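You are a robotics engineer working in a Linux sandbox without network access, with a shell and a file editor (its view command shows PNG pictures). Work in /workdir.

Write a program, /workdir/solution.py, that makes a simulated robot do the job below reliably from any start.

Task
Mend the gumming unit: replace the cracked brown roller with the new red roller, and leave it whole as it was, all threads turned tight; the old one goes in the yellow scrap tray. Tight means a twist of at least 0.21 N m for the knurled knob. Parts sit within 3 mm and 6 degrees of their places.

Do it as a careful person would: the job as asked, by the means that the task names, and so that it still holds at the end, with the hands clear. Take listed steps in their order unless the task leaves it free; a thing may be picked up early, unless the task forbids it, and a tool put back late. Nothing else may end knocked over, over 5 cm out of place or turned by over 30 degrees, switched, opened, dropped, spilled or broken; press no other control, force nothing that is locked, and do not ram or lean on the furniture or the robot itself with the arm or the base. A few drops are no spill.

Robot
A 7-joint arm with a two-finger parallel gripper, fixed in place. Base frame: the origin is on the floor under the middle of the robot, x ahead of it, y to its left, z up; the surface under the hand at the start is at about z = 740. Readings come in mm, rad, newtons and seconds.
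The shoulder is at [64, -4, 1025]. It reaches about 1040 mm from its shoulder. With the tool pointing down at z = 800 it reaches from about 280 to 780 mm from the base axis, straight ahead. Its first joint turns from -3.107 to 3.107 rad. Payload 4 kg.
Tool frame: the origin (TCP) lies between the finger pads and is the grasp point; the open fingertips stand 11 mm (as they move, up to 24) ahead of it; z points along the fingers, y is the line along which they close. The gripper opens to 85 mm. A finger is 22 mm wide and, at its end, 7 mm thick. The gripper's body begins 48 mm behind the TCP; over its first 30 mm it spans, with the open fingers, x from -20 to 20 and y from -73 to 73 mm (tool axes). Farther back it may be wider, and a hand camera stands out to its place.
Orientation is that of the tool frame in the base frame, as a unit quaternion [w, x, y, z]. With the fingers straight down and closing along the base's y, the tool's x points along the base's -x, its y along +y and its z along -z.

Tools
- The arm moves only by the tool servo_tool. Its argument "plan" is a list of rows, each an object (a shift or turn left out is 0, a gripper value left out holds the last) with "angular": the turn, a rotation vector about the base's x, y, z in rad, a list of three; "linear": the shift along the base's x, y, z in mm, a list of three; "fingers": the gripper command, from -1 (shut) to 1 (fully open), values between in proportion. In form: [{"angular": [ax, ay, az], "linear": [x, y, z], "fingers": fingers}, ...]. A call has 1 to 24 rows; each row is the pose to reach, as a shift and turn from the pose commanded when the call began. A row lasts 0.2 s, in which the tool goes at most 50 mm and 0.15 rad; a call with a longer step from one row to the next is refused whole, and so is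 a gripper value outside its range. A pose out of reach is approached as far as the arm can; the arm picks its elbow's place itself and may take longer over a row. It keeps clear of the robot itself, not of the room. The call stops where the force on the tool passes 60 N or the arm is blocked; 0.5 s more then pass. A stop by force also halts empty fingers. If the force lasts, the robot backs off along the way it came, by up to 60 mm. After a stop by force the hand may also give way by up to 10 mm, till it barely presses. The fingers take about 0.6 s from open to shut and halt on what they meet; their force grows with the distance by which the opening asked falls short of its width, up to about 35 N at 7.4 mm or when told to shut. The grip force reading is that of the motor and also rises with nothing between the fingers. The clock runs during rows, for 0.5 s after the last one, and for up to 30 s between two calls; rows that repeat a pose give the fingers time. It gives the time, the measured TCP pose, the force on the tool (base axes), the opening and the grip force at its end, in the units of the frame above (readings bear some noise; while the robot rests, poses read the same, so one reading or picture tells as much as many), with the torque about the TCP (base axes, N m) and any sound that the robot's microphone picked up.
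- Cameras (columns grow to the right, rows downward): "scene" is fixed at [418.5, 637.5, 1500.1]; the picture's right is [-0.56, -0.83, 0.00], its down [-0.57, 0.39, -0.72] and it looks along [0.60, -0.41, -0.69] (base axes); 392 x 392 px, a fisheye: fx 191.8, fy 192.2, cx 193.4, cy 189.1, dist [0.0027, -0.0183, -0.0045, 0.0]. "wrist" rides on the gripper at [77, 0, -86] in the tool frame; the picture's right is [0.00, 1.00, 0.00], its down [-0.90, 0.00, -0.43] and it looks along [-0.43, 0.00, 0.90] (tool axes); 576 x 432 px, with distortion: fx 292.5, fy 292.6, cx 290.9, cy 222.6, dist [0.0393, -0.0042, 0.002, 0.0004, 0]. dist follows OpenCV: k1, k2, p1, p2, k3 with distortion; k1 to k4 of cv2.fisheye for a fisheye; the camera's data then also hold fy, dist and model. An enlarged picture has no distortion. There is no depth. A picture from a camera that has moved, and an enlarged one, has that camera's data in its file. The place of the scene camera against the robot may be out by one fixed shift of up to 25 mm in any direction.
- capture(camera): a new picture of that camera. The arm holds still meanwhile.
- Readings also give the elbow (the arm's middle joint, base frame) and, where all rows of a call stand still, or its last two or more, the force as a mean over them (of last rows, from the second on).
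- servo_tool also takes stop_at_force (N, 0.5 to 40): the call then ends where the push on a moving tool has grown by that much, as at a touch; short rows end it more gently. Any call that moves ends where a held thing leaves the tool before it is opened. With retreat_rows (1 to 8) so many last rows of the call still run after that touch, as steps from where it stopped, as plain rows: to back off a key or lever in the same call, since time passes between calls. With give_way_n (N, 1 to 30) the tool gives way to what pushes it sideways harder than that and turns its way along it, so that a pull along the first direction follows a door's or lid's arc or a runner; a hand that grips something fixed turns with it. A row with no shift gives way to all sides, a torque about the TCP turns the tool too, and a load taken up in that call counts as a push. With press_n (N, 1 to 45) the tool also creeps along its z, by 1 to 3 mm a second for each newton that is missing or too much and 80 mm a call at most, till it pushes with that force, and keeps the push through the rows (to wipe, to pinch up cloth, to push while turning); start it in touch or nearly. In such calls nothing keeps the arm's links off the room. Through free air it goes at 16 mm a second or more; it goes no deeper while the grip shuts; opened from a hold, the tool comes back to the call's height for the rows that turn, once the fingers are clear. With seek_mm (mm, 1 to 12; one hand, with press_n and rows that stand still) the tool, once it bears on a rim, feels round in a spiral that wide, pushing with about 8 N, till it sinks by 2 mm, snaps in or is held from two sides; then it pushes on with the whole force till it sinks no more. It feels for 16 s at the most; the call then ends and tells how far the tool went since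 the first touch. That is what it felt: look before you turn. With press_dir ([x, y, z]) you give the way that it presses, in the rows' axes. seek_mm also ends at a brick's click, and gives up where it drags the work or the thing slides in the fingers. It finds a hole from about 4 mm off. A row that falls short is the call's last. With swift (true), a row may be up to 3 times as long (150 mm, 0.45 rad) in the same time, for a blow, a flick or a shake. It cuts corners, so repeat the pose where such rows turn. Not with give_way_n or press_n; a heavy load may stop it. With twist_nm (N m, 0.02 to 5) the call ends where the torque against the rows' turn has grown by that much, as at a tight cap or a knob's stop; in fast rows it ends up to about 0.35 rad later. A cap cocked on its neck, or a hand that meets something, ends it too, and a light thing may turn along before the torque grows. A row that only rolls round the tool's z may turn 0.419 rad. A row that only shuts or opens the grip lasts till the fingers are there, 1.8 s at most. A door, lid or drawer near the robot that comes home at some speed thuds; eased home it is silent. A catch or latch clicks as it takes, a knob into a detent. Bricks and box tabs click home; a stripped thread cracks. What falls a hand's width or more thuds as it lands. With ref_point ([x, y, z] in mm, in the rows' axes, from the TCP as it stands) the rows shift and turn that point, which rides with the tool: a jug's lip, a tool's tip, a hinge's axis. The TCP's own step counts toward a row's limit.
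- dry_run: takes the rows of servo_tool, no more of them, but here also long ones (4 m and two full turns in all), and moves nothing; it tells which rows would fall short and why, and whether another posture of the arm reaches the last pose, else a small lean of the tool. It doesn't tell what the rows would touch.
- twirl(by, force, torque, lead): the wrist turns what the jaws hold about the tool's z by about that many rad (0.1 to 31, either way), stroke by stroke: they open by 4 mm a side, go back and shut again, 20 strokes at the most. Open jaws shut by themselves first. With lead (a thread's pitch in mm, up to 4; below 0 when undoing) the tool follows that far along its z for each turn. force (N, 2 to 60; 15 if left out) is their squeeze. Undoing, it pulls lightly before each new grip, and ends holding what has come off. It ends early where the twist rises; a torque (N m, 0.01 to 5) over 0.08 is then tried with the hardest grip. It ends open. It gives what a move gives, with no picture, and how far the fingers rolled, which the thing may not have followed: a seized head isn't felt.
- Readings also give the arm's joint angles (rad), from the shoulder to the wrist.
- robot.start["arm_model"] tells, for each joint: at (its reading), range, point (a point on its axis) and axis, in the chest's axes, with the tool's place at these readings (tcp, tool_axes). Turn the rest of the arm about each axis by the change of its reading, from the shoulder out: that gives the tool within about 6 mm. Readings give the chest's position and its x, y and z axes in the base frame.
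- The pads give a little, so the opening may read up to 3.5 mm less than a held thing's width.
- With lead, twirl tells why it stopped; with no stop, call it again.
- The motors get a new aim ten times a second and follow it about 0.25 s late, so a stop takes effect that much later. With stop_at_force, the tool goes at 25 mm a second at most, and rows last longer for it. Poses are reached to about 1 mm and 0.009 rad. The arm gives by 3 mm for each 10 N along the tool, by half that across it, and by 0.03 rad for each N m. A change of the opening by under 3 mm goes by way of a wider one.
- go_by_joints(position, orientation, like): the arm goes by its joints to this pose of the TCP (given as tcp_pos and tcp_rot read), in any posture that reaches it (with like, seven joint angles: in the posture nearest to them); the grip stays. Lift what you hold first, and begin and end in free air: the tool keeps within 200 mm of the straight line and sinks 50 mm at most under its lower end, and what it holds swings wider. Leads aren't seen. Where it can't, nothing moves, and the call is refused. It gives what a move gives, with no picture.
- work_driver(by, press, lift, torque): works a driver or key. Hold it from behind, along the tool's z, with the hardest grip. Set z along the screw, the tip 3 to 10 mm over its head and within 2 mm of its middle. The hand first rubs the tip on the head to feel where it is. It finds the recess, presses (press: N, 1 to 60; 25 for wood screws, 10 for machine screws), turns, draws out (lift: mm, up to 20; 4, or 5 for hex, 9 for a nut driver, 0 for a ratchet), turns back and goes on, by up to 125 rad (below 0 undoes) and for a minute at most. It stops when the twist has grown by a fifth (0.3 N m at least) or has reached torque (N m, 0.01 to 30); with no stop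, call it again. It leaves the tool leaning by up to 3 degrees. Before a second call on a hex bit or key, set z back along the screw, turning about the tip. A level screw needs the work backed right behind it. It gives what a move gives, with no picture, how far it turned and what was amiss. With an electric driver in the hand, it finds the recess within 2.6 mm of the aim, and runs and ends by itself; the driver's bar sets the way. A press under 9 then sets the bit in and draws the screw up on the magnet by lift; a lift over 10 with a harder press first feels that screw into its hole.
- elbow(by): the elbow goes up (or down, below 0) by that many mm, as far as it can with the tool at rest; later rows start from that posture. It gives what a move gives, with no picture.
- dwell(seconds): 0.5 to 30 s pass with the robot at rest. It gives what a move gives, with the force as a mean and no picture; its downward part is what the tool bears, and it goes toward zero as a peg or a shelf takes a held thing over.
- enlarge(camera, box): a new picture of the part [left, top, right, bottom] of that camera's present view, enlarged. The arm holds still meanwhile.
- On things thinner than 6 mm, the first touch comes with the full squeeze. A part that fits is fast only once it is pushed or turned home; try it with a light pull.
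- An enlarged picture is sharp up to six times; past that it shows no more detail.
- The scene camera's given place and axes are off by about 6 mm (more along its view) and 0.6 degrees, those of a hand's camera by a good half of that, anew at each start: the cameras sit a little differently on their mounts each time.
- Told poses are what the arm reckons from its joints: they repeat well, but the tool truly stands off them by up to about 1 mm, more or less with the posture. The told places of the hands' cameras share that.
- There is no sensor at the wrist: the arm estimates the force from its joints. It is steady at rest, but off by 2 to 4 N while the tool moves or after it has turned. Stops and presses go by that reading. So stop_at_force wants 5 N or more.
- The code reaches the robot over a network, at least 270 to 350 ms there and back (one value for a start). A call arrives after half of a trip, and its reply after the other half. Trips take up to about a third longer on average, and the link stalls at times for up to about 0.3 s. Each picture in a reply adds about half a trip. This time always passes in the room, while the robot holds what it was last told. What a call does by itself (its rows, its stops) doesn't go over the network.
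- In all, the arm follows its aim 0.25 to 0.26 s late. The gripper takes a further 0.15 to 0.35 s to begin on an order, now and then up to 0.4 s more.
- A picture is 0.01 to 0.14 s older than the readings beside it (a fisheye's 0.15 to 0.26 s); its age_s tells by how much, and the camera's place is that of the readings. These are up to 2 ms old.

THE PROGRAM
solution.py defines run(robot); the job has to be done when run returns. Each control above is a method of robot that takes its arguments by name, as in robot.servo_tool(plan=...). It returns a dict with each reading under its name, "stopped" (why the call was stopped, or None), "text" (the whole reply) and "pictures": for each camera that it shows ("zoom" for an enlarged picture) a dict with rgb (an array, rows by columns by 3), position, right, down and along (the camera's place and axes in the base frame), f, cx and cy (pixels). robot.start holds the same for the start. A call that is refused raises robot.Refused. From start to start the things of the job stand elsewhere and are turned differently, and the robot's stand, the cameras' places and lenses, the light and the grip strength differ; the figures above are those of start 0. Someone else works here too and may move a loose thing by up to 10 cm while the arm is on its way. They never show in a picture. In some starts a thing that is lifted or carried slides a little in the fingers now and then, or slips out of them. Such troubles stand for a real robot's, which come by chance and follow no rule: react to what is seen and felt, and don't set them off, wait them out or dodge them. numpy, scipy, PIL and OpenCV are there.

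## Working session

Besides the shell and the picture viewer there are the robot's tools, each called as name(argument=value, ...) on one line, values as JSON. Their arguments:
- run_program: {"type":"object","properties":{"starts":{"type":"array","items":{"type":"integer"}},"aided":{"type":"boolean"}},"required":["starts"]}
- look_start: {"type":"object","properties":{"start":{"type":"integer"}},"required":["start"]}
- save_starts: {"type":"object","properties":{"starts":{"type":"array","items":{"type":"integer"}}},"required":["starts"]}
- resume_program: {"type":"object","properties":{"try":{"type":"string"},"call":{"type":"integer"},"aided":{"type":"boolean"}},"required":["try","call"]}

Start 0 reads:
time: 0.0
tcp_pos: [322.0, 282.5, 1142.1]
tcp_rot: [0.0, -0.001, 1.0, 0.001]
force: [0.0, 0.0, 0.0]
moment: [0.0, 0.0, 0.0]
gripper_width: 85.2
grasp_force: 0.1
joint angles: [0.824, 0.169, 0.005, 1.363, -0.002, 1.609, 2.325]
elbow: [112.1, 47.9, 1439.9]
chest position: [0.2, 0.1, 1024.8]
chest axes: [[1.0, 0.0004, 0.0], [-0.0004, 1.0, 0.0], [0.0, 0.0, 1.0]]
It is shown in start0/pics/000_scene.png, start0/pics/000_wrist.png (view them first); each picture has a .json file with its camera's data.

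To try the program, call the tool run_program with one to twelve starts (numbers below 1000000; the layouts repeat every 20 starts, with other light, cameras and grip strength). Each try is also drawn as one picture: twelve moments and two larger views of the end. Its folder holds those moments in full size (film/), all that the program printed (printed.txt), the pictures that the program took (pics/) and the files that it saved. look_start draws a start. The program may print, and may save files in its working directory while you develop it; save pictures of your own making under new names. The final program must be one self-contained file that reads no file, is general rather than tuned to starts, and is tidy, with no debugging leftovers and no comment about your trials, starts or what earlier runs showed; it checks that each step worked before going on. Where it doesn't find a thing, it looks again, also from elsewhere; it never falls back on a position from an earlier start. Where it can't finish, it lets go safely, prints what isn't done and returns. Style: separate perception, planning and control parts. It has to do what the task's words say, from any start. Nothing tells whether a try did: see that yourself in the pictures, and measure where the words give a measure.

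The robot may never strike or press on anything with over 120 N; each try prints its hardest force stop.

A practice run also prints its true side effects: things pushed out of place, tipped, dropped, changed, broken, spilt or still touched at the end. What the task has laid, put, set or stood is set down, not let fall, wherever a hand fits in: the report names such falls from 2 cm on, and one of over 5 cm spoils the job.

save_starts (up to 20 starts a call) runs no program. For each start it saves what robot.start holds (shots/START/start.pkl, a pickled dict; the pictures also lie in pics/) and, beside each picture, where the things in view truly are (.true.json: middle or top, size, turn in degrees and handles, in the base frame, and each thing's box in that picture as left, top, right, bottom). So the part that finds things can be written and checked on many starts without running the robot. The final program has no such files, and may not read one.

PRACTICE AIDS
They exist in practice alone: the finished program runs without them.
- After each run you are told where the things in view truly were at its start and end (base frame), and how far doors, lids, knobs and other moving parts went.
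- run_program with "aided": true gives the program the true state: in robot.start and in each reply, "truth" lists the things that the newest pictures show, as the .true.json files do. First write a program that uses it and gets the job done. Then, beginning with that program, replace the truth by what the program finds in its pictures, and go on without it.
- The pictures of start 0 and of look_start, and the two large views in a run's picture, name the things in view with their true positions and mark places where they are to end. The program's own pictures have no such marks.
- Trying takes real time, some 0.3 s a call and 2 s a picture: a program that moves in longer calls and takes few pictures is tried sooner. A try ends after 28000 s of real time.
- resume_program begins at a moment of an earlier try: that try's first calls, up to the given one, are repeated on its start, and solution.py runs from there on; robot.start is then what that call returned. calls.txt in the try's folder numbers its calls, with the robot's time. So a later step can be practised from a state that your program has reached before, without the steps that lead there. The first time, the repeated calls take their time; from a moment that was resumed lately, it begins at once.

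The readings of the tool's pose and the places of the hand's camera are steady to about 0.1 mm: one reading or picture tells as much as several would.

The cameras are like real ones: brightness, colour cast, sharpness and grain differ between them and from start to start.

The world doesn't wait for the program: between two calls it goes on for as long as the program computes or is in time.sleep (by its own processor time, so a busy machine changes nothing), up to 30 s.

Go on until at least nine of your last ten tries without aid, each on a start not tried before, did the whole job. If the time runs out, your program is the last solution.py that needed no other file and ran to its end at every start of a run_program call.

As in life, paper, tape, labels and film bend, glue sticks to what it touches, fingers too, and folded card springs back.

```bash
cd /workdir; ls -laR . | head -50; cat start0/pics/*.json
```

```text
.:
total 16
drwxr-xr-x  4 agent agent 4096 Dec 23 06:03 .
drwxr-xr-x 22 root  root  4096 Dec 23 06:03 ..
drwxr-xr-x  2 agent agent 4096 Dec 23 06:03 pics
drwxr-xr-x  3 agent agent 4096 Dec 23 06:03 start0

./pics:
total 8
drwxr-xr-x 2 agent agent 4096 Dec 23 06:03 .
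drwxr-xr-x 4 agent agent 4096 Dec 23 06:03 ..

./start0:
total 12
drwxr-xr-x 3 agent agent 4096 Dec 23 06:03 .
drwxr-xr-x 4 agent agent 4096 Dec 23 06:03 ..
drwxr-xr-x 2 agent agent 4096 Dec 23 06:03 pics

./start0/pics:
total 496
drwxr-xr-x 2 agent agent   4096 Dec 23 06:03 .
drwxr-xr-x 3 agent agent   4096 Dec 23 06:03 ..
-rw-r--r-- 1 agent agent    270 Jan  1  1970 000_scene.json
-rw-r--r-- 1 agent agent 214398 Jan  1  1970 000_scene.png
-rw-r--r-- 1 agent agent    268 Jan  1  1970 000_wrist.json
-rw-r--r-- 1 agent agent 271150 Jan  1  1970 000_wrist.png
{"position": [418.5, 637.5, 1500.1], "right": [-0.5618, -0.8273, 0.0], "down": [-0.5718, 0.3883, -0.7227], "along": [0.5979, -0.406, -0.6912], "f": 191.8, "cx": 193.4, "cy": 189.1, "fy": 192.2, "dist": [0.0027, -0.0183, -0.0045, 0.0], "model": "fisheye", "age_s": 0.194}{"position": [244.6, 282.4, 1229.1], "right": [-0.0027, 1.0, 0.002], "down": [0.9025, 0.0015, 0.4309], "along": [0.4309, 0.003, -0.9025], "f": 292.5, "cx": 290.9, "cy": 222.6, "fy": 292.6, "dist": [0.0393, -0.0042, 0.002, 0.0004, 0], "model": "radial", "age_s": 0.034}
```

View /workdir/start0/pics/000_scene.png

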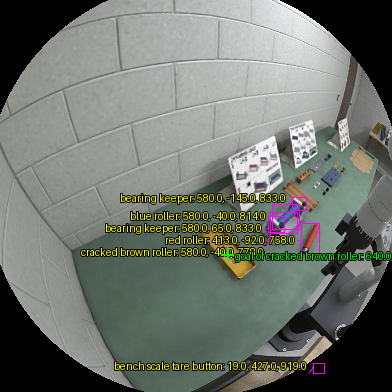

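View /workdir/start0/pics/000_wrist.png

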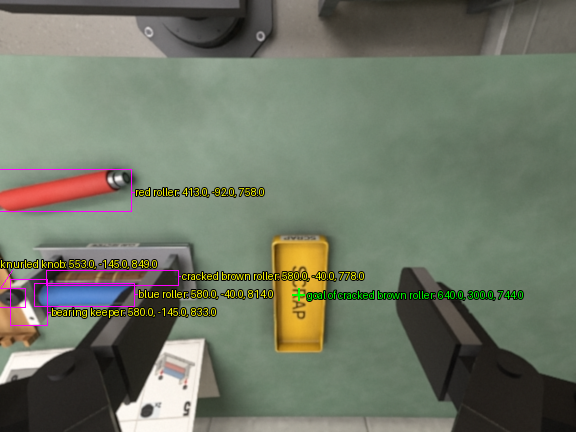

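save_starts(starts=[0,1,2,3,4,5,6,7,8,9,10,11,12,13,14,15,16,17,18,19])

```text
shots/0: start.pkl, pics/000_scene.true.json, pics/000_wrist.true.json
shots/1: start.pkl, pics/000_scene.true.json, pics/000_wrist.true.json
shots/2: start.pkl, pics/000_scene.true.json, pics/000_wrist.true.json
shots/3: start.pkl, pics/000_scene.true.json, pics/000_wrist.true.json
shots/4: start.pkl, pics/000_scene.true.json, pics/000_wrist.true.json
shots/5: start.pkl, pics/000_scene.true.json, pics/000_wrist.true.json
shots/6: start.pkl, pics/000_scene.true.json, pics/000_wrist.true.json
shots/7: start.pkl, pics/000_scene.true.json, pics/000_wrist.true.json
shots/8: start.pkl, pics/000_scene.true.json, pics/000_wrist.true.json
shots/9: start.pkl, pics/000_scene.true.json, pics/000_wrist.true.json
shots/10: start.pkl, pics/000_scene.true.json, pics/000_wrist.true.json
shots/11: start.pkl, pics/000_scene.true.json, pics/000_wrist.true.json
shots/12: start.pkl, pics/000_scene.true.json, pics/000_wrist.true.json
shots/13: start.pkl, pics/000_scene.true.json, pics/000_wrist.true.json
shots/14: start.pkl, pics/000_scene.true.json, pics/000_wrist.true.json
shots/15: start.pkl, pics/000_scene.true.json, pics/000_wrist.true.json
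shots/16: start.pkl, pics/000_scene.true.json, pics/000_wrist.true.json
shots/17: start.pkl, pics/000_scene.true.json, pics/000_wrist.true.json
shots/18: start.pkl, pics/000_scene.true.json, pics/000_wrist.true.json
shots/19: start.pkl, pics/000_scene.true.json, pics/000_wrist.true.json
```

look_start(start=1)

```text
time: 0.0
tcp_pos: [331.6, 178.2, 1124.6]
tcp_rot: [0.0, -0.001, 1.0, 0.0]
force: [0.0, 0.0, 0.0]
moment: [0.0, 0.0, 0.0]
gripper_width: 85.1
grasp_force: 0.0
joint angles: [0.384, 0.031, -0.199, 1.576, 0.005, 1.534, 2.559]
elbow: [73.1, 0.0, 1444.9]
chest position: [-0.0, 0.0, 1024.7]
chest axes: [[1.0, 0.0004, 0.0], [-0.0004, 1.0, 0.0], [0.0, 0.0, 1.0]]
pictures: runs/002_start1/pics/000_scene.png, runs/002_start1/pics/000_wrist.png
```

```bash
cd /workdir; ls shots/0 shots/0/pics; cat shots/0/pics/000_scene.true.json; echo; cat shots/0/pics/000_wrist.true.json; python3 -c "
import pickle
d=pickle.load(open('shots/0/start.pkl','rb'))
for k,v in d.items():
    if k!='pictures': print(k,':',v)
for k,v in d['pictures'].items(): print(k,{a:(b if a!='rgb' else b.shape) for a,b in v.items()})
"; nproc; free -g; python3 -c "import cv2,scipy,numpy; print(cv2.__version__,scipy.__version__,numpy.__version__)"; pip list 2>/dev/null
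```

```text
shots/0:
pics
start.pkl

shots/0/pics:
000_scene.json
000_scene.png
000_scene.true.json
000_wrist.json
000_wrist.png
000_wrist.true.json
{"time_s": 0.0, "things": [{"name": "red roller", "centre": [413.0, -92.0, 758.0], "size": [222.0, 36.0, 36.0], "yaw": -79.0, "tilt": 0, "foot_top_z": [740.0, 776.0], "box": [301, 223, 319, 255]}, {"name": "blue roller", "centre": [580.0, -40.0, 814.0], "size": [222.0, 36.0, 36.0], "yaw": -90.0, "tilt": 0, "foot_top_z": [796.0, 832.0], "box": [272, 204, 299, 229]}, {"name": "bearing keeper", "centre": [580.0, 65.0, 833.0], "size": [16.0, 80.0, 14.0], "yaw": -90.0, "tilt": 0, "foot_top_z": [826.0, 840.0], "box": [268, 216, 284, 232]}, {"name": "bearing keeper", "centre": [580.0, -145.0, 833.0], "size": [16.0, 80.0, 14.0], "yaw": -90.0, "tilt": 0, "foot_top_z": [826.0, 840.0], "box": [292, 197, 306, 210]}, {"name": "knurled knob", "centre": [553.0, -145.0, 849.0], "size": [28.0, 27.0, 18.0], "yaw": -90.0, "tilt": 0, "foot_top_z": [840.0, 858.0]}, {"name": "cracked brown roller", "centre": [580.0, -40.0, 778.0], "size": [222.0, 36.0, 36.0], "yaw": -90.0, "tilt": 0, "foot_top_z": [760.0, 796.0], "box": [270, 212, 297, 233]}, {"name": "scrap", "top": [640.0, 300.0, 744.0], "size": [94.0, 264.0], "yaw": -90.0}, {"name": "bench scale tare button", "centre": [19.0, 427.0, 919.0], "handles": [[19.0, 427.0, 921.0]], "moves": "slides", "axis": [0.0, 0.0, -1.0], "now": -0.0, "shut_open": [0.0, 2.0], "box": [313, 363, 324, 373]}]}
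{"time_s": 0.0, "things": [{"name": "red roller", "centre": [413.0, -92.0, 758.0], "size": [222.0, 36.0, 36.0], "yaw": -79.0, "tilt": 0, "foot_top_z": [740.0, 776.0], "box": [-10, 169, 131, 211]}, {"name": "blue roller", "centre": [580.0, -40.0, 814.0], "size": [222.0, 36.0, 36.0], "yaw": -90.0, "tilt": 0, "foot_top_z": [796.0, 832.0], "box": [34, 283, 134, 306]}, {"name": "bearing keeper", "centre": [580.0, 65.0, 833.0], "size": [16.0, 80.0, 14.0], "yaw": -90.0, "tilt": 0, "foot_top_z": [826.0, 840.0]}, {"name": "bearing keeper", "centre": [580.0, -145.0, 833.0], "size": [16.0, 80.0, 14.0], "yaw": -90.0, "tilt": 0, "foot_top_z": [826.0, 840.0], "box": [10, 279, 47, 325]}, {"name": "knurled knob", "centre": [553.0, -145.0, 849.0], "size": [28.0, 27.0, 18.0], "yaw": -90.0, "tilt": 0, "foot_top_z": [840.0, 858.0], "box": [-1, 288, 25, 307]}, {"name": "cracked brown roller", "centre": [580.0, -40.0, 778.0], "size": [222.0, 36.0, 36.0], "yaw": -90.0, "tilt": 0, "foot_top_z": [760.0, 796.0], "box": [46, 270, 178, 285]}, {"name": "scrap", "top": [640.0, 300.0, 744.0], "size": [94.0, 264.0], "yaw": -90.0}, {"name": "bench scale tare button", "centre": [19.0, 427.0, 919.0], "handles": [[19.0, 427.0, 921.0]], "moves": "slides", "axis": [0.0, 0.0, -1.0], "now": -0.0, "shut_open": [0.0, 2.0]}]}stopped : None
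text : time: 0.0
tcp_pos: [322.0, 282.5, 1142.1]
tcp_rot: [0.0, -0.001, 1.0, 0.001]
force: [0.0, 0.0, 0.0]
moment: [0.0, 0.0, 0.0]
gripper_width: 85.2
grasp_force: 0.1
joint angles: [0.824, 0.169, 0.005, 1.363, -0.002, 1.609, 2.325]
elbow: [112.1, 47.9, 1439.9]
chest position: [0.2, 0.1, 1024.8]
chest axes: [[1.0, 0.0004, 0.0], [-0.0004, 1.0, 0.0], [0.0, 0.0, 1.0]]
time : 0.0
tcp_pos : [322.0, 282.5, 1142.1]
tcp_rot : [0.0, -0.001, 1.0, 0.001]
force : [0.0, 0.0, 0.0]
moment : [0.0, 0.0, 0.0]
gripper_width : 85.2
grasp_force : 0.1
joint angles : [0.824, 0.169, 0.005, 1.363, -0.002, 1.609, 2.325]
elbow : [112.1, 47.9, 1439.9]
chest position : [0.2, 0.1, 1024.8]
chest axes : [[1.0, 0.0004, 0.0], [-0.0004, 1.0, 0.0], [0.0, 0.0, 1.0]]
arm_model : {'at': [0.82327, 0.1693, 0.00611, 1.36258, -0.00192, 1.60884, 2.32513], 'range': [[-3.05433, 3.05433], [-2.19911, 2.19911], [-3.05433, 3.05433], [0.03491, 2.53073], [-3.05433, 3.05433], [-2.04204, 2.04204], [-3.05433, 3.05433]], 'point': [[60.0, 0.0, -128.4], [63.9, -3.7, 0.0], [92.7, 18.0, 207.4], [112.2, 48.4, 414.7], [250.0, 204.6, 422.8], [322.3, 282.0, 426.9], [322.2, 282.3, 259.5]], 'axis': [[0.0, 0.0, 1.0], [-0.7334, 0.6798, 0.0], [-0.1146, -0.1236, -0.9857], [-0.7293, 0.6842, -0.001], [-0.6837, -0.7288, -0.0388], [-0.7293, 0.6842, 0.0009], [0.0001, -0.0012, 1.0]], 'slides': [False, False, False, False, False, False, False], 'tcp': [322.1, 282.5, 117.4], 'tool_axes': [[-1.0, -0.0009, 0.0001], [-0.0009, 1.0, 0.0012], [-0.0001, 0.0012, -1.0]]}
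scene {'position': array([ 418.5,  637.5, 1500.1]), 'right': array([-0.5618, -0.8273,  0.    ]), 'down': array([-0.5718,  0.3883, -0.7227]), 'along': array([ 0.5979, -0.406 , -0.6912]), 'f': 191.8, 'cx': 193.4, 'cy': 189.1, 'fy': 192.2, 'dist': array([ 0.0027, -0.0183, -0.0045,  0.    ]), 'model': 'fisheye', 'age_s': 0.194, 'rgb': (392, 392, 3)}
wrist {'position': array([ 244.6,  282.4, 1229.1]), 'right': array([-0.0027,  1.    ,  0.002 ]), 'down': array([0.9025, 0.0015, 0.4309]), 'along': array([ 0.4309,  0.003 , -0.9025]), 'f': 292.5, 'cx': 290.9, 'cy': 222.6, 'fy': 292.6, 'dist': array([ 0.0393, -0.0042,  0.002 ,  0.0004,  0.    ]), 'model': 'radial', 'age_s': 0.034, 'rgb': (432, 576, 3)}
2
               total        used        free      shared  buff/cache   available
Mem:               3           0           3           0           0           3
Swap:              0           0           0
4.12.0 1.16.1 2.3.5
```

View /workdir/runs/002_start1/pics/000_wrist.png

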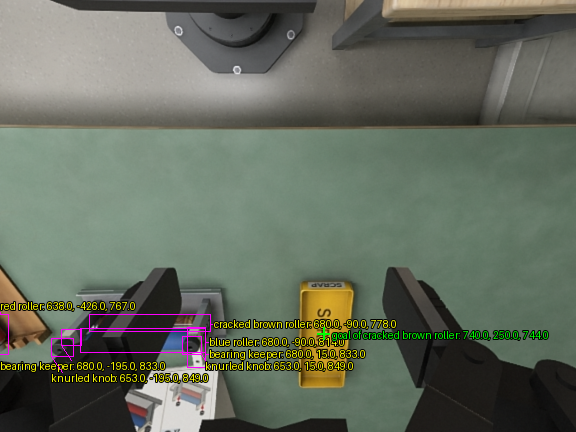

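```bash
cd /workdir; cat > tab.py <<'E'
import json,pickle
for s in range(20):
    d=pickle.load(open(f'shots/{s}/start.pkl','rb'))
    print('---',s,d['tcp_pos'],d['tcp_rot'],d['chest position'],d['pictures']['scene']['position'],d['pictures']['scene']['along'], d['pictures']['scene']['rgb'].shape,d['pictures']['wrist']['f'])
    seen=set()
    for c in ('scene','wrist'):
        for t in json.load(open(f'shots/{s}/pics/000_{c}.true.json'))['things']:
            k=(t['name'],tuple(t.get('centre',t.get('top'))))
            if k in seen: continue
            seen.add(k)
            print('   ',t['name'],t.get('centre',t.get('top')),t.get('size'),t.get('yaw'),t.get('tilt'))
E
python3 tab.py
```

```text
--- 0 [322.0, 282.5, 1142.1] [0.0, -0.001, 1.0, 0.001] [0.2, 0.1, 1024.8] [ 418.5  637.5 1500.1] [ 0.5979 -0.406  -0.6912] (392, 392, 3) 292.5
    red roller [413.0, -92.0, 758.0] [222.0, 36.0, 36.0] -79.0 0
    blue roller [580.0, -40.0, 814.0] [222.0, 36.0, 36.0] -90.0 0
    bearing keeper [580.0, 65.0, 833.0] [16.0, 80.0, 14.0] -90.0 0
    bearing keeper [580.0, -145.0, 833.0] [16.0, 80.0, 14.0] -90.0 0
    knurled knob [553.0, -145.0, 849.0] [28.0, 27.0, 18.0] -90.0 0
    cracked brown roller [580.0, -40.0, 778.0] [222.0, 36.0, 36.0] -90.0 0
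    scrap [640.0, 300.0, 744.0] [94.0, 264.0] -90.0 None
    bench scale tare button [19.0, 427.0, 919.0] None None None
--- 1 [331.6, 178.2, 1124.6] [0.0, -0.001, 1.0, 0.0] [-0.0, 0.0, 1024.7] [ 427.1  640.5 1510.1] [ 0.8779 -0.3067 -0.3677] (392, 392, 3) 292.5
    red roller [638.0, -426.0, 767.0] [222.0, 36.0, 36.0] 12.0 0
    blue roller [680.0, -90.0, 814.0] [222.0, 36.0, 36.0] -90.0 0
    bearing keeper [680.0, 15.0, 833.0] [16.0, 80.0, 14.0] -90.0 0
    bearing keeper [680.0, -195.0, 833.0] [16.0, 80.0, 14.0] -90.0 0
    knurled knob [653.0, 15.0, 849.0] [28.0, 27.0, 18.0] -90.0 0
    knurled knob [653.0, -195.0, 849.0] [28.0, 27.0, 18.0] -90.0 0
    cracked brown roller [680.0, -90.0, 778.0] [222.0, 36.0, 36.0] -90.0 0
    scrap [740.0, 250.0, 744.0] [94.0, 264.0] -90.0 None
--- 2 [125.0, 354.9, 1111.3] [0.0, 0.0, 1.0, 0.0] [-0.0, 0.1, 1024.8] [  73.2  653.4 1341.4] [ 0.7522  0.1099 -0.6497] (392, 392, 3) 292.5
    red roller [677.0, 312.0, 764.0] [222.0, 36.0, 36.0] -60.0 0
    blue roller [474.0, 488.0, 814.0] [222.0, 36.0, 36.0] -45.0 0
    bearing keeper [400.0, 562.0, 833.0] [16.0, 80.0, 14.0] -45.0 0
    bearing keeper [548.0, 414.0, 833.0] [16.0, 80.0, 14.0] -45.0 0
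    knurled knob [380.0, 543.0, 849.0] [28.0, 27.0, 18.0] -45.0 0
    knurled knob [529.0, 395.0, 849.0] [28.0, 27.0, 18.0] -45.0 0
    cracked brown roller [474.0, 488.0, 778.0] [222.0, 36.0, 36.0] -45.0 0
    scrap [276.0, 771.0, 744.0] [94.0, 264.0] -45.0 None
--- 3 [420.9, 185.3, 1091.0] [0.0, 0.0, 1.0, 0.0] [0.1, -0.0, 1024.9] [  58.  -470.4 1358.1] [ 0.2616  0.9592 -0.1074] (392, 392, 3) 292.5
    red roller [671.0, -299.0, 764.0] [222.0, 36.0, 36.0] -132.0 0
    blue roller [680.0, 10.0, 814.0] [222.0, 36.0, 36.0] -90.0 0
    bearing keeper [680.0, 115.0, 833.0] [16.0, 80.0, 14.0] -90.0 0
    bearing keeper [680.0, -95.0, 833.0] [16.0, 80.0, 14.0] -90.0 0
    knurled knob [653.0, 115.0, 849.0] [28.0, 27.0, 18.0] -90.0 0
    knurled knob [653.0, -95.0, 849.0] [28.0, 27.0, 18.0] -90.0 0
    cracked brown roller [680.0, 10.0, 778.0] [222.0, 36.0, 36.0] -90.0 0
    scrap [740.0, 350.0, 744.0] [94.0, 264.0] -90.0 None
--- 4 [460.4, 2.7, 1117.1] [0.001, -0.001, 1.0, -0.001] [0.2, 0.3, 1024.9] [ 407.9  470.2 1360.4] [ 0.2568 -0.9659 -0.034 ] (392, 392, 3) 292.5
    red roller [644.0, -346.0, 764.0] [222.0, 36.0, 36.0] -25.0 0
    blue roller [580.0, -90.0, 814.0] [222.0, 36.0, 36.0] -90.0 0
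    bearing keeper [580.0, 15.0, 833.0] [16.0, 80.0, 14.0] -90.0 0
    bearing keeper [580.0, -195.0, 833.0] [16.0, 80.0, 14.0] -90.0 0
    knurled knob [553.0, 15.0, 849.0] [28.0, 27.0, 18.0] -90.0 0
    knurled knob [553.0, -195.0, 849.0] [28.0, 27.0, 18.0] -90.0 0
    cracked brown roller [580.0, -90.0, 778.0] [222.0, 36.0, 36.0] -90.0 0
    scrap [640.0, 250.0, 744.0] [94.0, 264.0] -90.0 None
    roller frame [580.0, -90.0, 796.0] [270.0, 120.0, 111.0] -90.0 0
--- 5 [251.6, -279.4, 1110.2] [0.001, 0.0, 1.0, 0.0] [-0.0, 0.0, 1024.9] [ 239.   487.2 1500.8] [ 0.6165 -0.4156 -0.6687] (392, 392, 3) 292.5
    red roller [155.0, -696.0, 764.0] [222.0, 36.0, 36.0] -154.0 0
    blue roller [346.0, -474.0, 814.0] [222.0, 36.0, 36.0] -135.0 0
    bearing keeper [421.0, -400.0, 833.0] [16.0, 80.0, 14.0] -135.0 0
    bearing keeper [272.0, -548.0, 833.0] [16.0, 80.0, 14.0] -135.0 0
    knurled knob [402.0, -380.0, 849.0] [28.0, 27.0, 18.0] -135.0 0
    knurled knob [253.0, -529.0, 849.0] [28.0, 27.0, 18.0] -135.0 0
    cracked brown roller [346.0, -474.0, 778.0] [222.0, 36.0, 36.0] -135.0 0
    scrap [629.0, -276.0, 744.0] [94.0, 264.0] -135.0 None
    roller frame [346.0, -474.0, 796.0] [270.0, 120.0, 111.0] -135.0 0
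--- 6 [449.3, 98.8, 1113.7] [0.0, 0.0, 1.0, 0.0] [-0.1, -0.1, 1024.6] [ 424.9  632.5 1356.8] [ 0.808  -0.5696 -0.1503] (392, 392, 3) 292.5
    red roller [555.0, -181.0, 767.0] [222.0, 36.0, 36.0] 13.0 0
    blue roller [580.0, 110.0, 814.0] [222.0, 36.0, 36.0] -90.0 0
    bearing keeper [580.0, 215.0, 833.0] [16.0, 80.0, 14.0] -90.0 0
    bearing keeper [580.0, 5.0, 833.0] [16.0, 80.0, 14.0] -90.0 0
    knurled knob [553.0, 215.0, 849.0] [28.0, 27.0, 18.0] -90.0 0
    knurled knob [553.0, 5.0, 849.0] [28.0, 27.0, 18.0] -90.0 0
    cracked brown roller [580.0, 110.0, 778.0] [222.0, 36.0, 36.0] -90.0 0
    scrap [640.0, 450.0, 744.0] [94.0, 264.0] -90.0 None
    roller frame [580.0, 110.0, 796.0] [270.0, 120.0, 111.0] -90.0 0
--- 7 [457.1, -47.1, 1066.2] [0.0, 0.0, 1.0, -0.003] [-0.1, 0.1, 1024.7] [  66.7 -647.5 1335.6] [ 0.5442  0.081  -0.835 ] (392, 392, 3) 292.5
    red roller [526.0, -358.0, 764.0] [222.0, 36.0, 36.0] -65.0 0
    blue roller [530.0, -90.0, 814.0] [222.0, 36.0, 36.0] -90.0 0
    bearing keeper [530.0, 15.0, 833.0] [16.0, 80.0, 14.0] -90.0 0
    bearing keeper [530.0, -195.0, 833.0] [16.0, 80.0, 14.0] -90.0 0
    knurled knob [503.0, 15.0, 849.0] [28.0, 27.0, 18.0] -90.0 0
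    knurled knob [503.0, -195.0, 849.0] [28.0, 27.0, 18.0] -90.0 0
    cracked brown roller [530.0, -90.0, 778.0] [222.0, 36.0, 36.0] -90.0 0
    scrap [590.0, 250.0, 744.0] [94.0, 264.0] -90.0 None
    roller frame [530.0, -90.0, 796.0] [270.0, 120.0, 111.0] -90.0 0
    roller leaflet [834.0, -33.0, 873.0] [420.0, 193.0, 265.0] -88.0 0
--- 8 [372.1, 57.8, 1137.5] [0.0, 0.0, 1.0, -0.001] [0.0, -0.0, 1024.7] [  71.1  501.3 1338.8] [ 0.6817  0.0413 -0.7304] (392, 392, 3) 292.5
    red roller [606.0, -340.0, 764.0] [222.0, 36.0, 36.0] 93.0 0
    blue roller [580.0, -40.0, 814.0] [222.0, 36.0, 36.0] -90.0 0
    bearing keeper [580.0, 65.0, 833.0] [16.0, 80.0, 14.0] -90.0 0
    bearing keeper [580.0, -145.0, 833.0] [16.0, 80.0, 14.0] -90.0 0
    knurled knob [553.0, 65.0, 849.0] [28.0, 27.0, 18.0] -90.0 0
    knurled knob [553.0, -145.0, 849.0] [28.0, 27.0, 18.0] -90.0 0
    cracked brown roller [580.0, -40.0, 778.0] [222.0, 36.0, 36.0] -90.0 0
    scrap [640.0, 300.0, 744.0] [94.0, 264.0] -90.0 None
    roller frame [580.0, -40.0, 796.0] [270.0, 120.0, 111.0] -90.0 0
--- 9 [409.3, -209.4, 1134.3] [0.0, 0.0, 1.0, 0.0] [-0.1, 0.1, 1024.9] [  78.5  502.5 1350. ] [ 0.9249  0.0806 -0.3716] (392, 392, 3) 292.5
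    red roller [609.0, -268.0, 764.0] [222.0, 36.0, 36.0] 78.0 0
    blue roller [630.0, 10.0, 814.0] [222.0, 36.0, 36.0] -90.0 0
    bearing keeper [630.0, 115.0, 833.0] [16.0, 80.0, 14.0] -90.0 0
    bearing keeper [630.0, -95.0, 833.0] [16.0, 80.0, 14.0] -90.0 0
    knurled knob [603.0, 115.0, 849.0] [28.0, 27.0, 18.0] -90.0 0
    knurled knob [603.0, -95.0, 849.0] [28.0, 27.0, 18.0] -90.0 0
    cracked brown roller [630.0, 10.0, 778.0] [222.0, 36.0, 36.0] -90.0 0
    scrap [690.0, 350.0, 744.0] [94.0, 264.0] -90.0 None
--- 10 [420.8, 343.6, 1068.4] [-0.001, 0.0, 1.0, 0.0] [-0.0, 0.1, 1024.8] [ 245.8 -488.9 1508.6] [ 0.8367  0.3595 -0.4132] (392, 392, 3) 292.5
    red roller [640.0, -198.0, 758.0] [222.0, 36.0, 36.0] -3.0 170
    blue roller [630.0, -40.0, 814.0] [222.0, 36.0, 36.0] -90.0 0
    bearing keeper [630.0, 65.0, 833.0] [16.0, 80.0, 14.0] -90.0 0
    bearing keeper [630.0, -145.0, 833.0] [16.0, 80.0, 14.0] -90.0 0
    knurled knob [603.0, 65.0, 849.0] [28.0, 27.0, 18.0] -90.0 0
    knurled knob [603.0, -145.0, 849.0] [28.0, 27.0, 18.0] -90.0 0
    cracked brown roller [630.0, -40.0, 778.0] [222.0, 36.0, 36.0] -90.0 0
    scrap [638.0, 163.0, 744.0] [94.0, 264.0] -90.0 None
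    yellow scrap tray [638.0, 163.0, 755.0] [100.0, 270.0, 30.0] -90.0 0
--- 11 [417.9, -347.8, 1083.6] [0.0, -0.001, 1.0, -0.001] [-0.1, -0.1, 1025.0] [  68.5 -475.4 1359.5] [ 0.6006  0.7972 -0.0612] (392, 392, 3) 292.5
    red roller [582.0, -449.0, 767.0] [222.0, 36.0, 36.0] -5.0 0
    blue roller [630.0, -140.0, 814.0] [222.0, 36.0, 36.0] -90.0 0
    bearing keeper [630.0, -35.0, 833.0] [16.0, 80.0, 14.0] -90.0 0
    bearing keeper [630.0, -245.0, 833.0] [16.0, 80.0, 14.0] -90.0 0
    knurled knob [603.0, -35.0, 849.0] [28.0, 27.0, 18.0] -90.0 0
    knurled knob [603.0, -245.0, 849.0] [28.0, 27.0, 18.0] -90.0 0
    cracked brown roller [630.0, -140.0, 778.0] [222.0, 36.0, 36.0] -90.0 0
    scrap [690.0, 200.0, 744.0] [94.0, 264.0] -90.0 None
    roller cradle [585.0, -419.0, 755.0] [232.0, 112.0, 30.0] -5.0 0
    roller frame [630.0, -140.0, 796.0] [270.0, 120.0, 111.0] -90.0 0
    punch die [580.0, -590.0, 750.0] [20.0, 19.0, 21.0] 90.0 0
--- 12 [447.9, 103.6, 1117.8] [0.0, -0.001, 1.0, 0.0] [0.1, 0.1, 1024.8] [  75.3  496.2 1504.1] [ 0.8187 -0.1225 -0.561 ] (392, 392, 3) 292.5
    red roller [575.0, -381.0, 764.0] [222.0, 36.0, 36.0] -18.0 0
    blue roller [530.0, -140.0, 814.0] [222.0, 36.0, 36.0] -90.0 0
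    bearing keeper [530.0, -35.0, 833.0] [16.0, 80.0, 14.0] -90.0 0
    bearing keeper [530.0, -245.0, 833.0] [16.0, 80.0, 14.0] -90.0 0
    knurled knob [503.0, -35.0, 849.0] [28.0, 27.0, 18.0] -90.0 0
    knurled knob [503.0, -245.0, 849.0] [28.0, 27.0, 18.0] -90.0 0
    cracked brown roller [530.0, -140.0, 778.0] [222.0, 36.0, 36.0] -90.0 0
    scrap [590.0, 200.0, 744.0] [94.0, 264.0] -90.0 None
    yellow scrap tray [590.0, 200.0, 755.0] [100.0, 270.0, 30.0] -90.0 0
    roller frame [530.0, -140.0, 796.0] [270.0, 120.0, 111.0] -90.0 0
--- 13 [114.8, 417.1, 1067.4] [0.0, 0.0, 1.0, 0.0] [0.1, 0.0, 1024.7] [ 397.5 -632.7 1336. ] [-0.0805  0.5633 -0.8223] (392, 392, 3) 292.5
    red roller [731.0, 158.0, 767.0] [222.0, 36.0, 36.0] 39.0 0
    blue roller [544.0, 417.0, 814.0] [222.0, 36.0, 36.0] -45.0 0
    bearing keeper [470.0, 491.0, 833.0] [16.0, 80.0, 14.0] -45.0 0
    bearing keeper [619.0, 343.0, 833.0] [16.0, 80.0, 14.0] -45.0 0
    knurled knob [451.0, 472.0, 849.0] [28.0, 27.0, 18.0] -45.0 0
    cracked brown roller [544.0, 417.0, 778.0] [222.0, 36.0, 36.0] -45.0 0
    scrap [346.0, 700.0, 744.0] [94.0, 264.0] -45.0 None
    bench scale [-283.0, 368.0, 909.0] [170.0, 220.0, 18.0] 48.0 0
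--- 14 [522.2, 151.2, 1088.9] [0.0, 0.0, 1.0, 0.0] [0.0, 0.0, 1024.7] [ 400.   619.2 1360.6] [ 0.0017 -0.9997 -0.0251] (392, 392, 3) 292.5
    red roller [604.0, -345.0, 767.0] [222.0, 36.0, 36.0] 12.0 0
    blue roller [580.0, -40.0, 814.0] [222.0, 36.0, 36.0] -90.0 0
    bearing keeper [580.0, 65.0, 833.0] [16.0, 80.0, 14.0] -90.0 0
    bearing keeper [580.0, -145.0, 833.0] [16.0, 80.0, 14.0] -90.0 0
    knurled knob [553.0, 65.0, 849.0] [28.0, 27.0, 18.0] -90.0 0
    knurled knob [553.0, -145.0, 849.0] [28.0, 27.0, 18.0] -90.0 0
    cracked brown roller [580.0, -40.0, 778.0] [222.0, 36.0, 36.0] -90.0 0
    scrap [640.0, 300.0, 744.0] [94.0, 264.0] -90.0 None
    roller frame [580.0, -40.0, 796.0] [270.0, 120.0, 111.0] -90.0 0
    yellow scrap tray [640.0, 300.0, 755.0] [100.0, 270.0, 30.0] -90.0 0
    roller leaflet [795.0, 8.0, 873.0] [420.0, 193.0, 265.0] -89.0 0
--- 15 [451.9, -112.3, 1089.3] [-0.001, 0.0, 1.0, -0.001] [0.1, -0.2, 1024.7] [ 406.3  469.8 1361.2] [ 0.2028 -0.9792 -0.0038] (392, 392, 3) 292.5
    red roller [564.0, -411.0, 764.0] [222.0, 36.0, 36.0] -99.0 0
    blue roller [530.0, -140.0, 814.0] [222.0, 36.0, 36.0] -90.0 0
    bearing keeper [530.0, -35.0, 833.0] [16.0, 80.0, 14.0] -90.0 0
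    bearing keeper [530.0, -245.0, 833.0] [16.0, 80.0, 14.0] -90.0 0
    knurled knob [503.0, -35.0, 849.0] [28.0, 27.0, 18.0] -90.0 0
    knurled knob [503.0, -245.0, 849.0] [28.0, 27.0, 18.0] -90.0 0
    cracked brown roller [530.0, -140.0, 778.0] [222.0, 36.0, 36.0] -90.0 0
    scrap [590.0, 200.0, 744.0] [94.0, 264.0] -90.0 None
    roller frame [530.0, -140.0, 796.0] [270.0, 120.0, 111.0] -90.0 0
--- 16 [369.0, -275.1, 1129.5] [0.0, 0.0, 1.0, -0.001] [-0.1, 0.2, 1024.9] [ 420.1 -483.1 1345.2] [ 0.6515  0.5471 -0.5255] (392, 392, 3) 292.5
    red roller [524.0, -414.0, 764.0] [222.0, 36.0, 36.0] 120.0 0
    blue roller [580.0, -140.0, 814.0] [222.0, 36.0, 36.0] -90.0 0
    bearing keeper [580.0, -35.0, 833.0] [16.0, 80.0, 14.0] -90.0 0
    bearing keeper [580.0, -245.0, 833.0] [16.0, 80.0, 14.0] -90.0 0
    knurled knob [553.0, -35.0, 849.0] [28.0, 27.0, 18.0] -90.0 0
    knurled knob [553.0, -245.0, 849.0] [28.0, 27.0, 18.0] -90.0 0
    cracked brown roller [580.0, -140.0, 778.0] [222.0, 36.0, 36.0] -90.0 0
    scrap [640.0, 200.0, 744.0] [94.0, 264.0] -90.0 None
    roller cradle [514.0, -438.0, 755.0] [232.0, 112.0, 30.0] -24.0 0
    roller frame [580.0, -140.0, 796.0] [270.0, 120.0, 111.0] -90.0 0
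--- 17 [420.7, -23.4, 1071.6] [0.001, 0.001, 1.0, 0.0] [0.1, -0.2, 1024.9] [ 212.5  491.1 1492.8] [-0.2417 -0.2871 -0.9269] (392, 392, 3) 292.5
    red roller [489.0, -60.0, 758.0] [222.0, 36.0, 36.0] -63.0 0
    blue roller [630.0, -40.0, 814.0] [222.0, 36.0, 36.0] -90.0 0
    bearing keeper [630.0, 65.0, 833.0] [16.0, 80.0, 14.0] -90.0 0
    bearing keeper [630.0, -145.0, 833.0] [16.0, 80.0, 14.0] -90.0 0
    knurled knob [603.0, 65.0, 849.0] [28.0, 27.0, 18.0] -90.0 0
    knurled knob [603.0, -145.0, 849.0] [28.0, 27.0, 18.0] -90.0 0
    cracked brown roller [630.0, -40.0, 778.0] [222.0, 36.0, 36.0] -90.0 0
    scrap [690.0, 300.0, 744.0] [94.0, 264.0] -90.0 None
    roller frame [630.0, -40.0, 796.0] [270.0, 120.0, 111.0] -90.0 0
--- 18 [218.0, -306.0, 1119.9] [-0.001, -0.001, 1.0, 0.001] [0.0, 0.0, 1024.7] [  62.5  482.1 1339.5] [ 0.4039 -0.5797 -0.7077] (392, 392, 3) 292.5
    red roller [513.0, -436.0, 764.0] [222.0, 36.0, 36.0] -146.0 0
    blue roller [630.0, -140.0, 814.0] [222.0, 36.0, 36.0] -90.0 0
    bearing keeper [630.0, -35.0, 833.0] [16.0, 80.0, 14.0] -90.0 0
    bearing keeper [630.0, -245.0, 833.0] [16.0, 80.0, 14.0] -90.0 0
    knurled knob [603.0, -245.0, 849.0] [28.0, 27.0, 18.0] -90.0 0
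    cracked brown roller [630.0, -140.0, 778.0] [222.0, 36.0, 36.0] -90.0 0
    scrap [690.0, 200.0, 744.0] [94.0, 264.0] -90.0 None
--- 19 [454.4, 71.2, 1124.6] [0.001, 0.0, 1.0, 0.001] [-0.1, -0.1, 1024.7] [ 236.  -624.3 1515.5] [ 0.5184  0.8336 -0.1906] (392, 392, 3) 292.5
    red roller [443.0, -341.0, 764.0] [222.0, 36.0, 36.0] -141.0 0
    blue roller [580.0, -40.0, 814.0] [222.0, 36.0, 36.0] -90.0 0
    bearing keeper [580.0, 65.0, 833.0] [16.0, 80.0, 14.0] -90.0 0
    bearing keeper [580.0, -145.0, 833.0] [16.0, 80.0, 14.0] -90.0 0
    knurled knob [553.0, 65.0, 849.0] [28.0, 27.0, 18.0] -90.0 0
    knurled knob [553.0, -145.0, 849.0] [28.0, 27.0, 18.0] -90.0 0
    cracked brown roller [580.0, -40.0, 778.0] [222.0, 36.0, 36.0] -90.0 0
    scrap [640.0, 300.0, 744.0] [94.0, 264.0] -90.0 None
    roller frame [580.0, -40.0, 796.0] [270.0, 120.0, 111.0] -90.0 0
```

```bash
cd /workdir; python3 -c "
import pickle,numpy as np,cv2
from PIL import Image
for c,w in (('scene',5),('wrist',4)):
    ims=[pickle.load(open(f'shots/{s}/start.pkl','rb'))['pictures'][c]['rgb'] for s in range(20)]
    print([i.shape for i in ims])
    H,W=ims[0].shape[:2]
    ims=[cv2.resize(i,(W,H)) for i in ims]
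    rows=[np.hstack(ims[i:i+w]) for i in range(0,20,w)]
    Image.fromarray(np.vstack(rows)).save(f'pics/all_{c}.png')
"
```

```text
[(392, 392, 3), (392, 392, 3), (392, 392, 3), (392, 392, 3), (392, 392, 3), (392, 392, 3), (392, 392, 3), (392, 392, 3), (392, 392, 3), (392, 392, 3), (392, 392, 3), (392, 392, 3), (392, 392, 3), (392, 392, 3), (392, 392, 3), (392, 392, 3), (392, 392, 3), (392, 392, 3), (392, 392, 3), (392, 392, 3)]
[(432, 576, 3), (432, 576, 3), (432, 576, 3), (432, 576, 3), (432, 576, 3), (432, 576, 3), (432, 576, 3), (432, 576, 3), (432, 576, 3), (432, 576, 3), (432, 576, 3), (432, 576, 3), (432, 576, 3), (432, 576, 3), (432, 576, 3), (432, 576, 3), (432, 576, 3), (432, 576, 3), (432, 576, 3), (432, 576, 3)]
```

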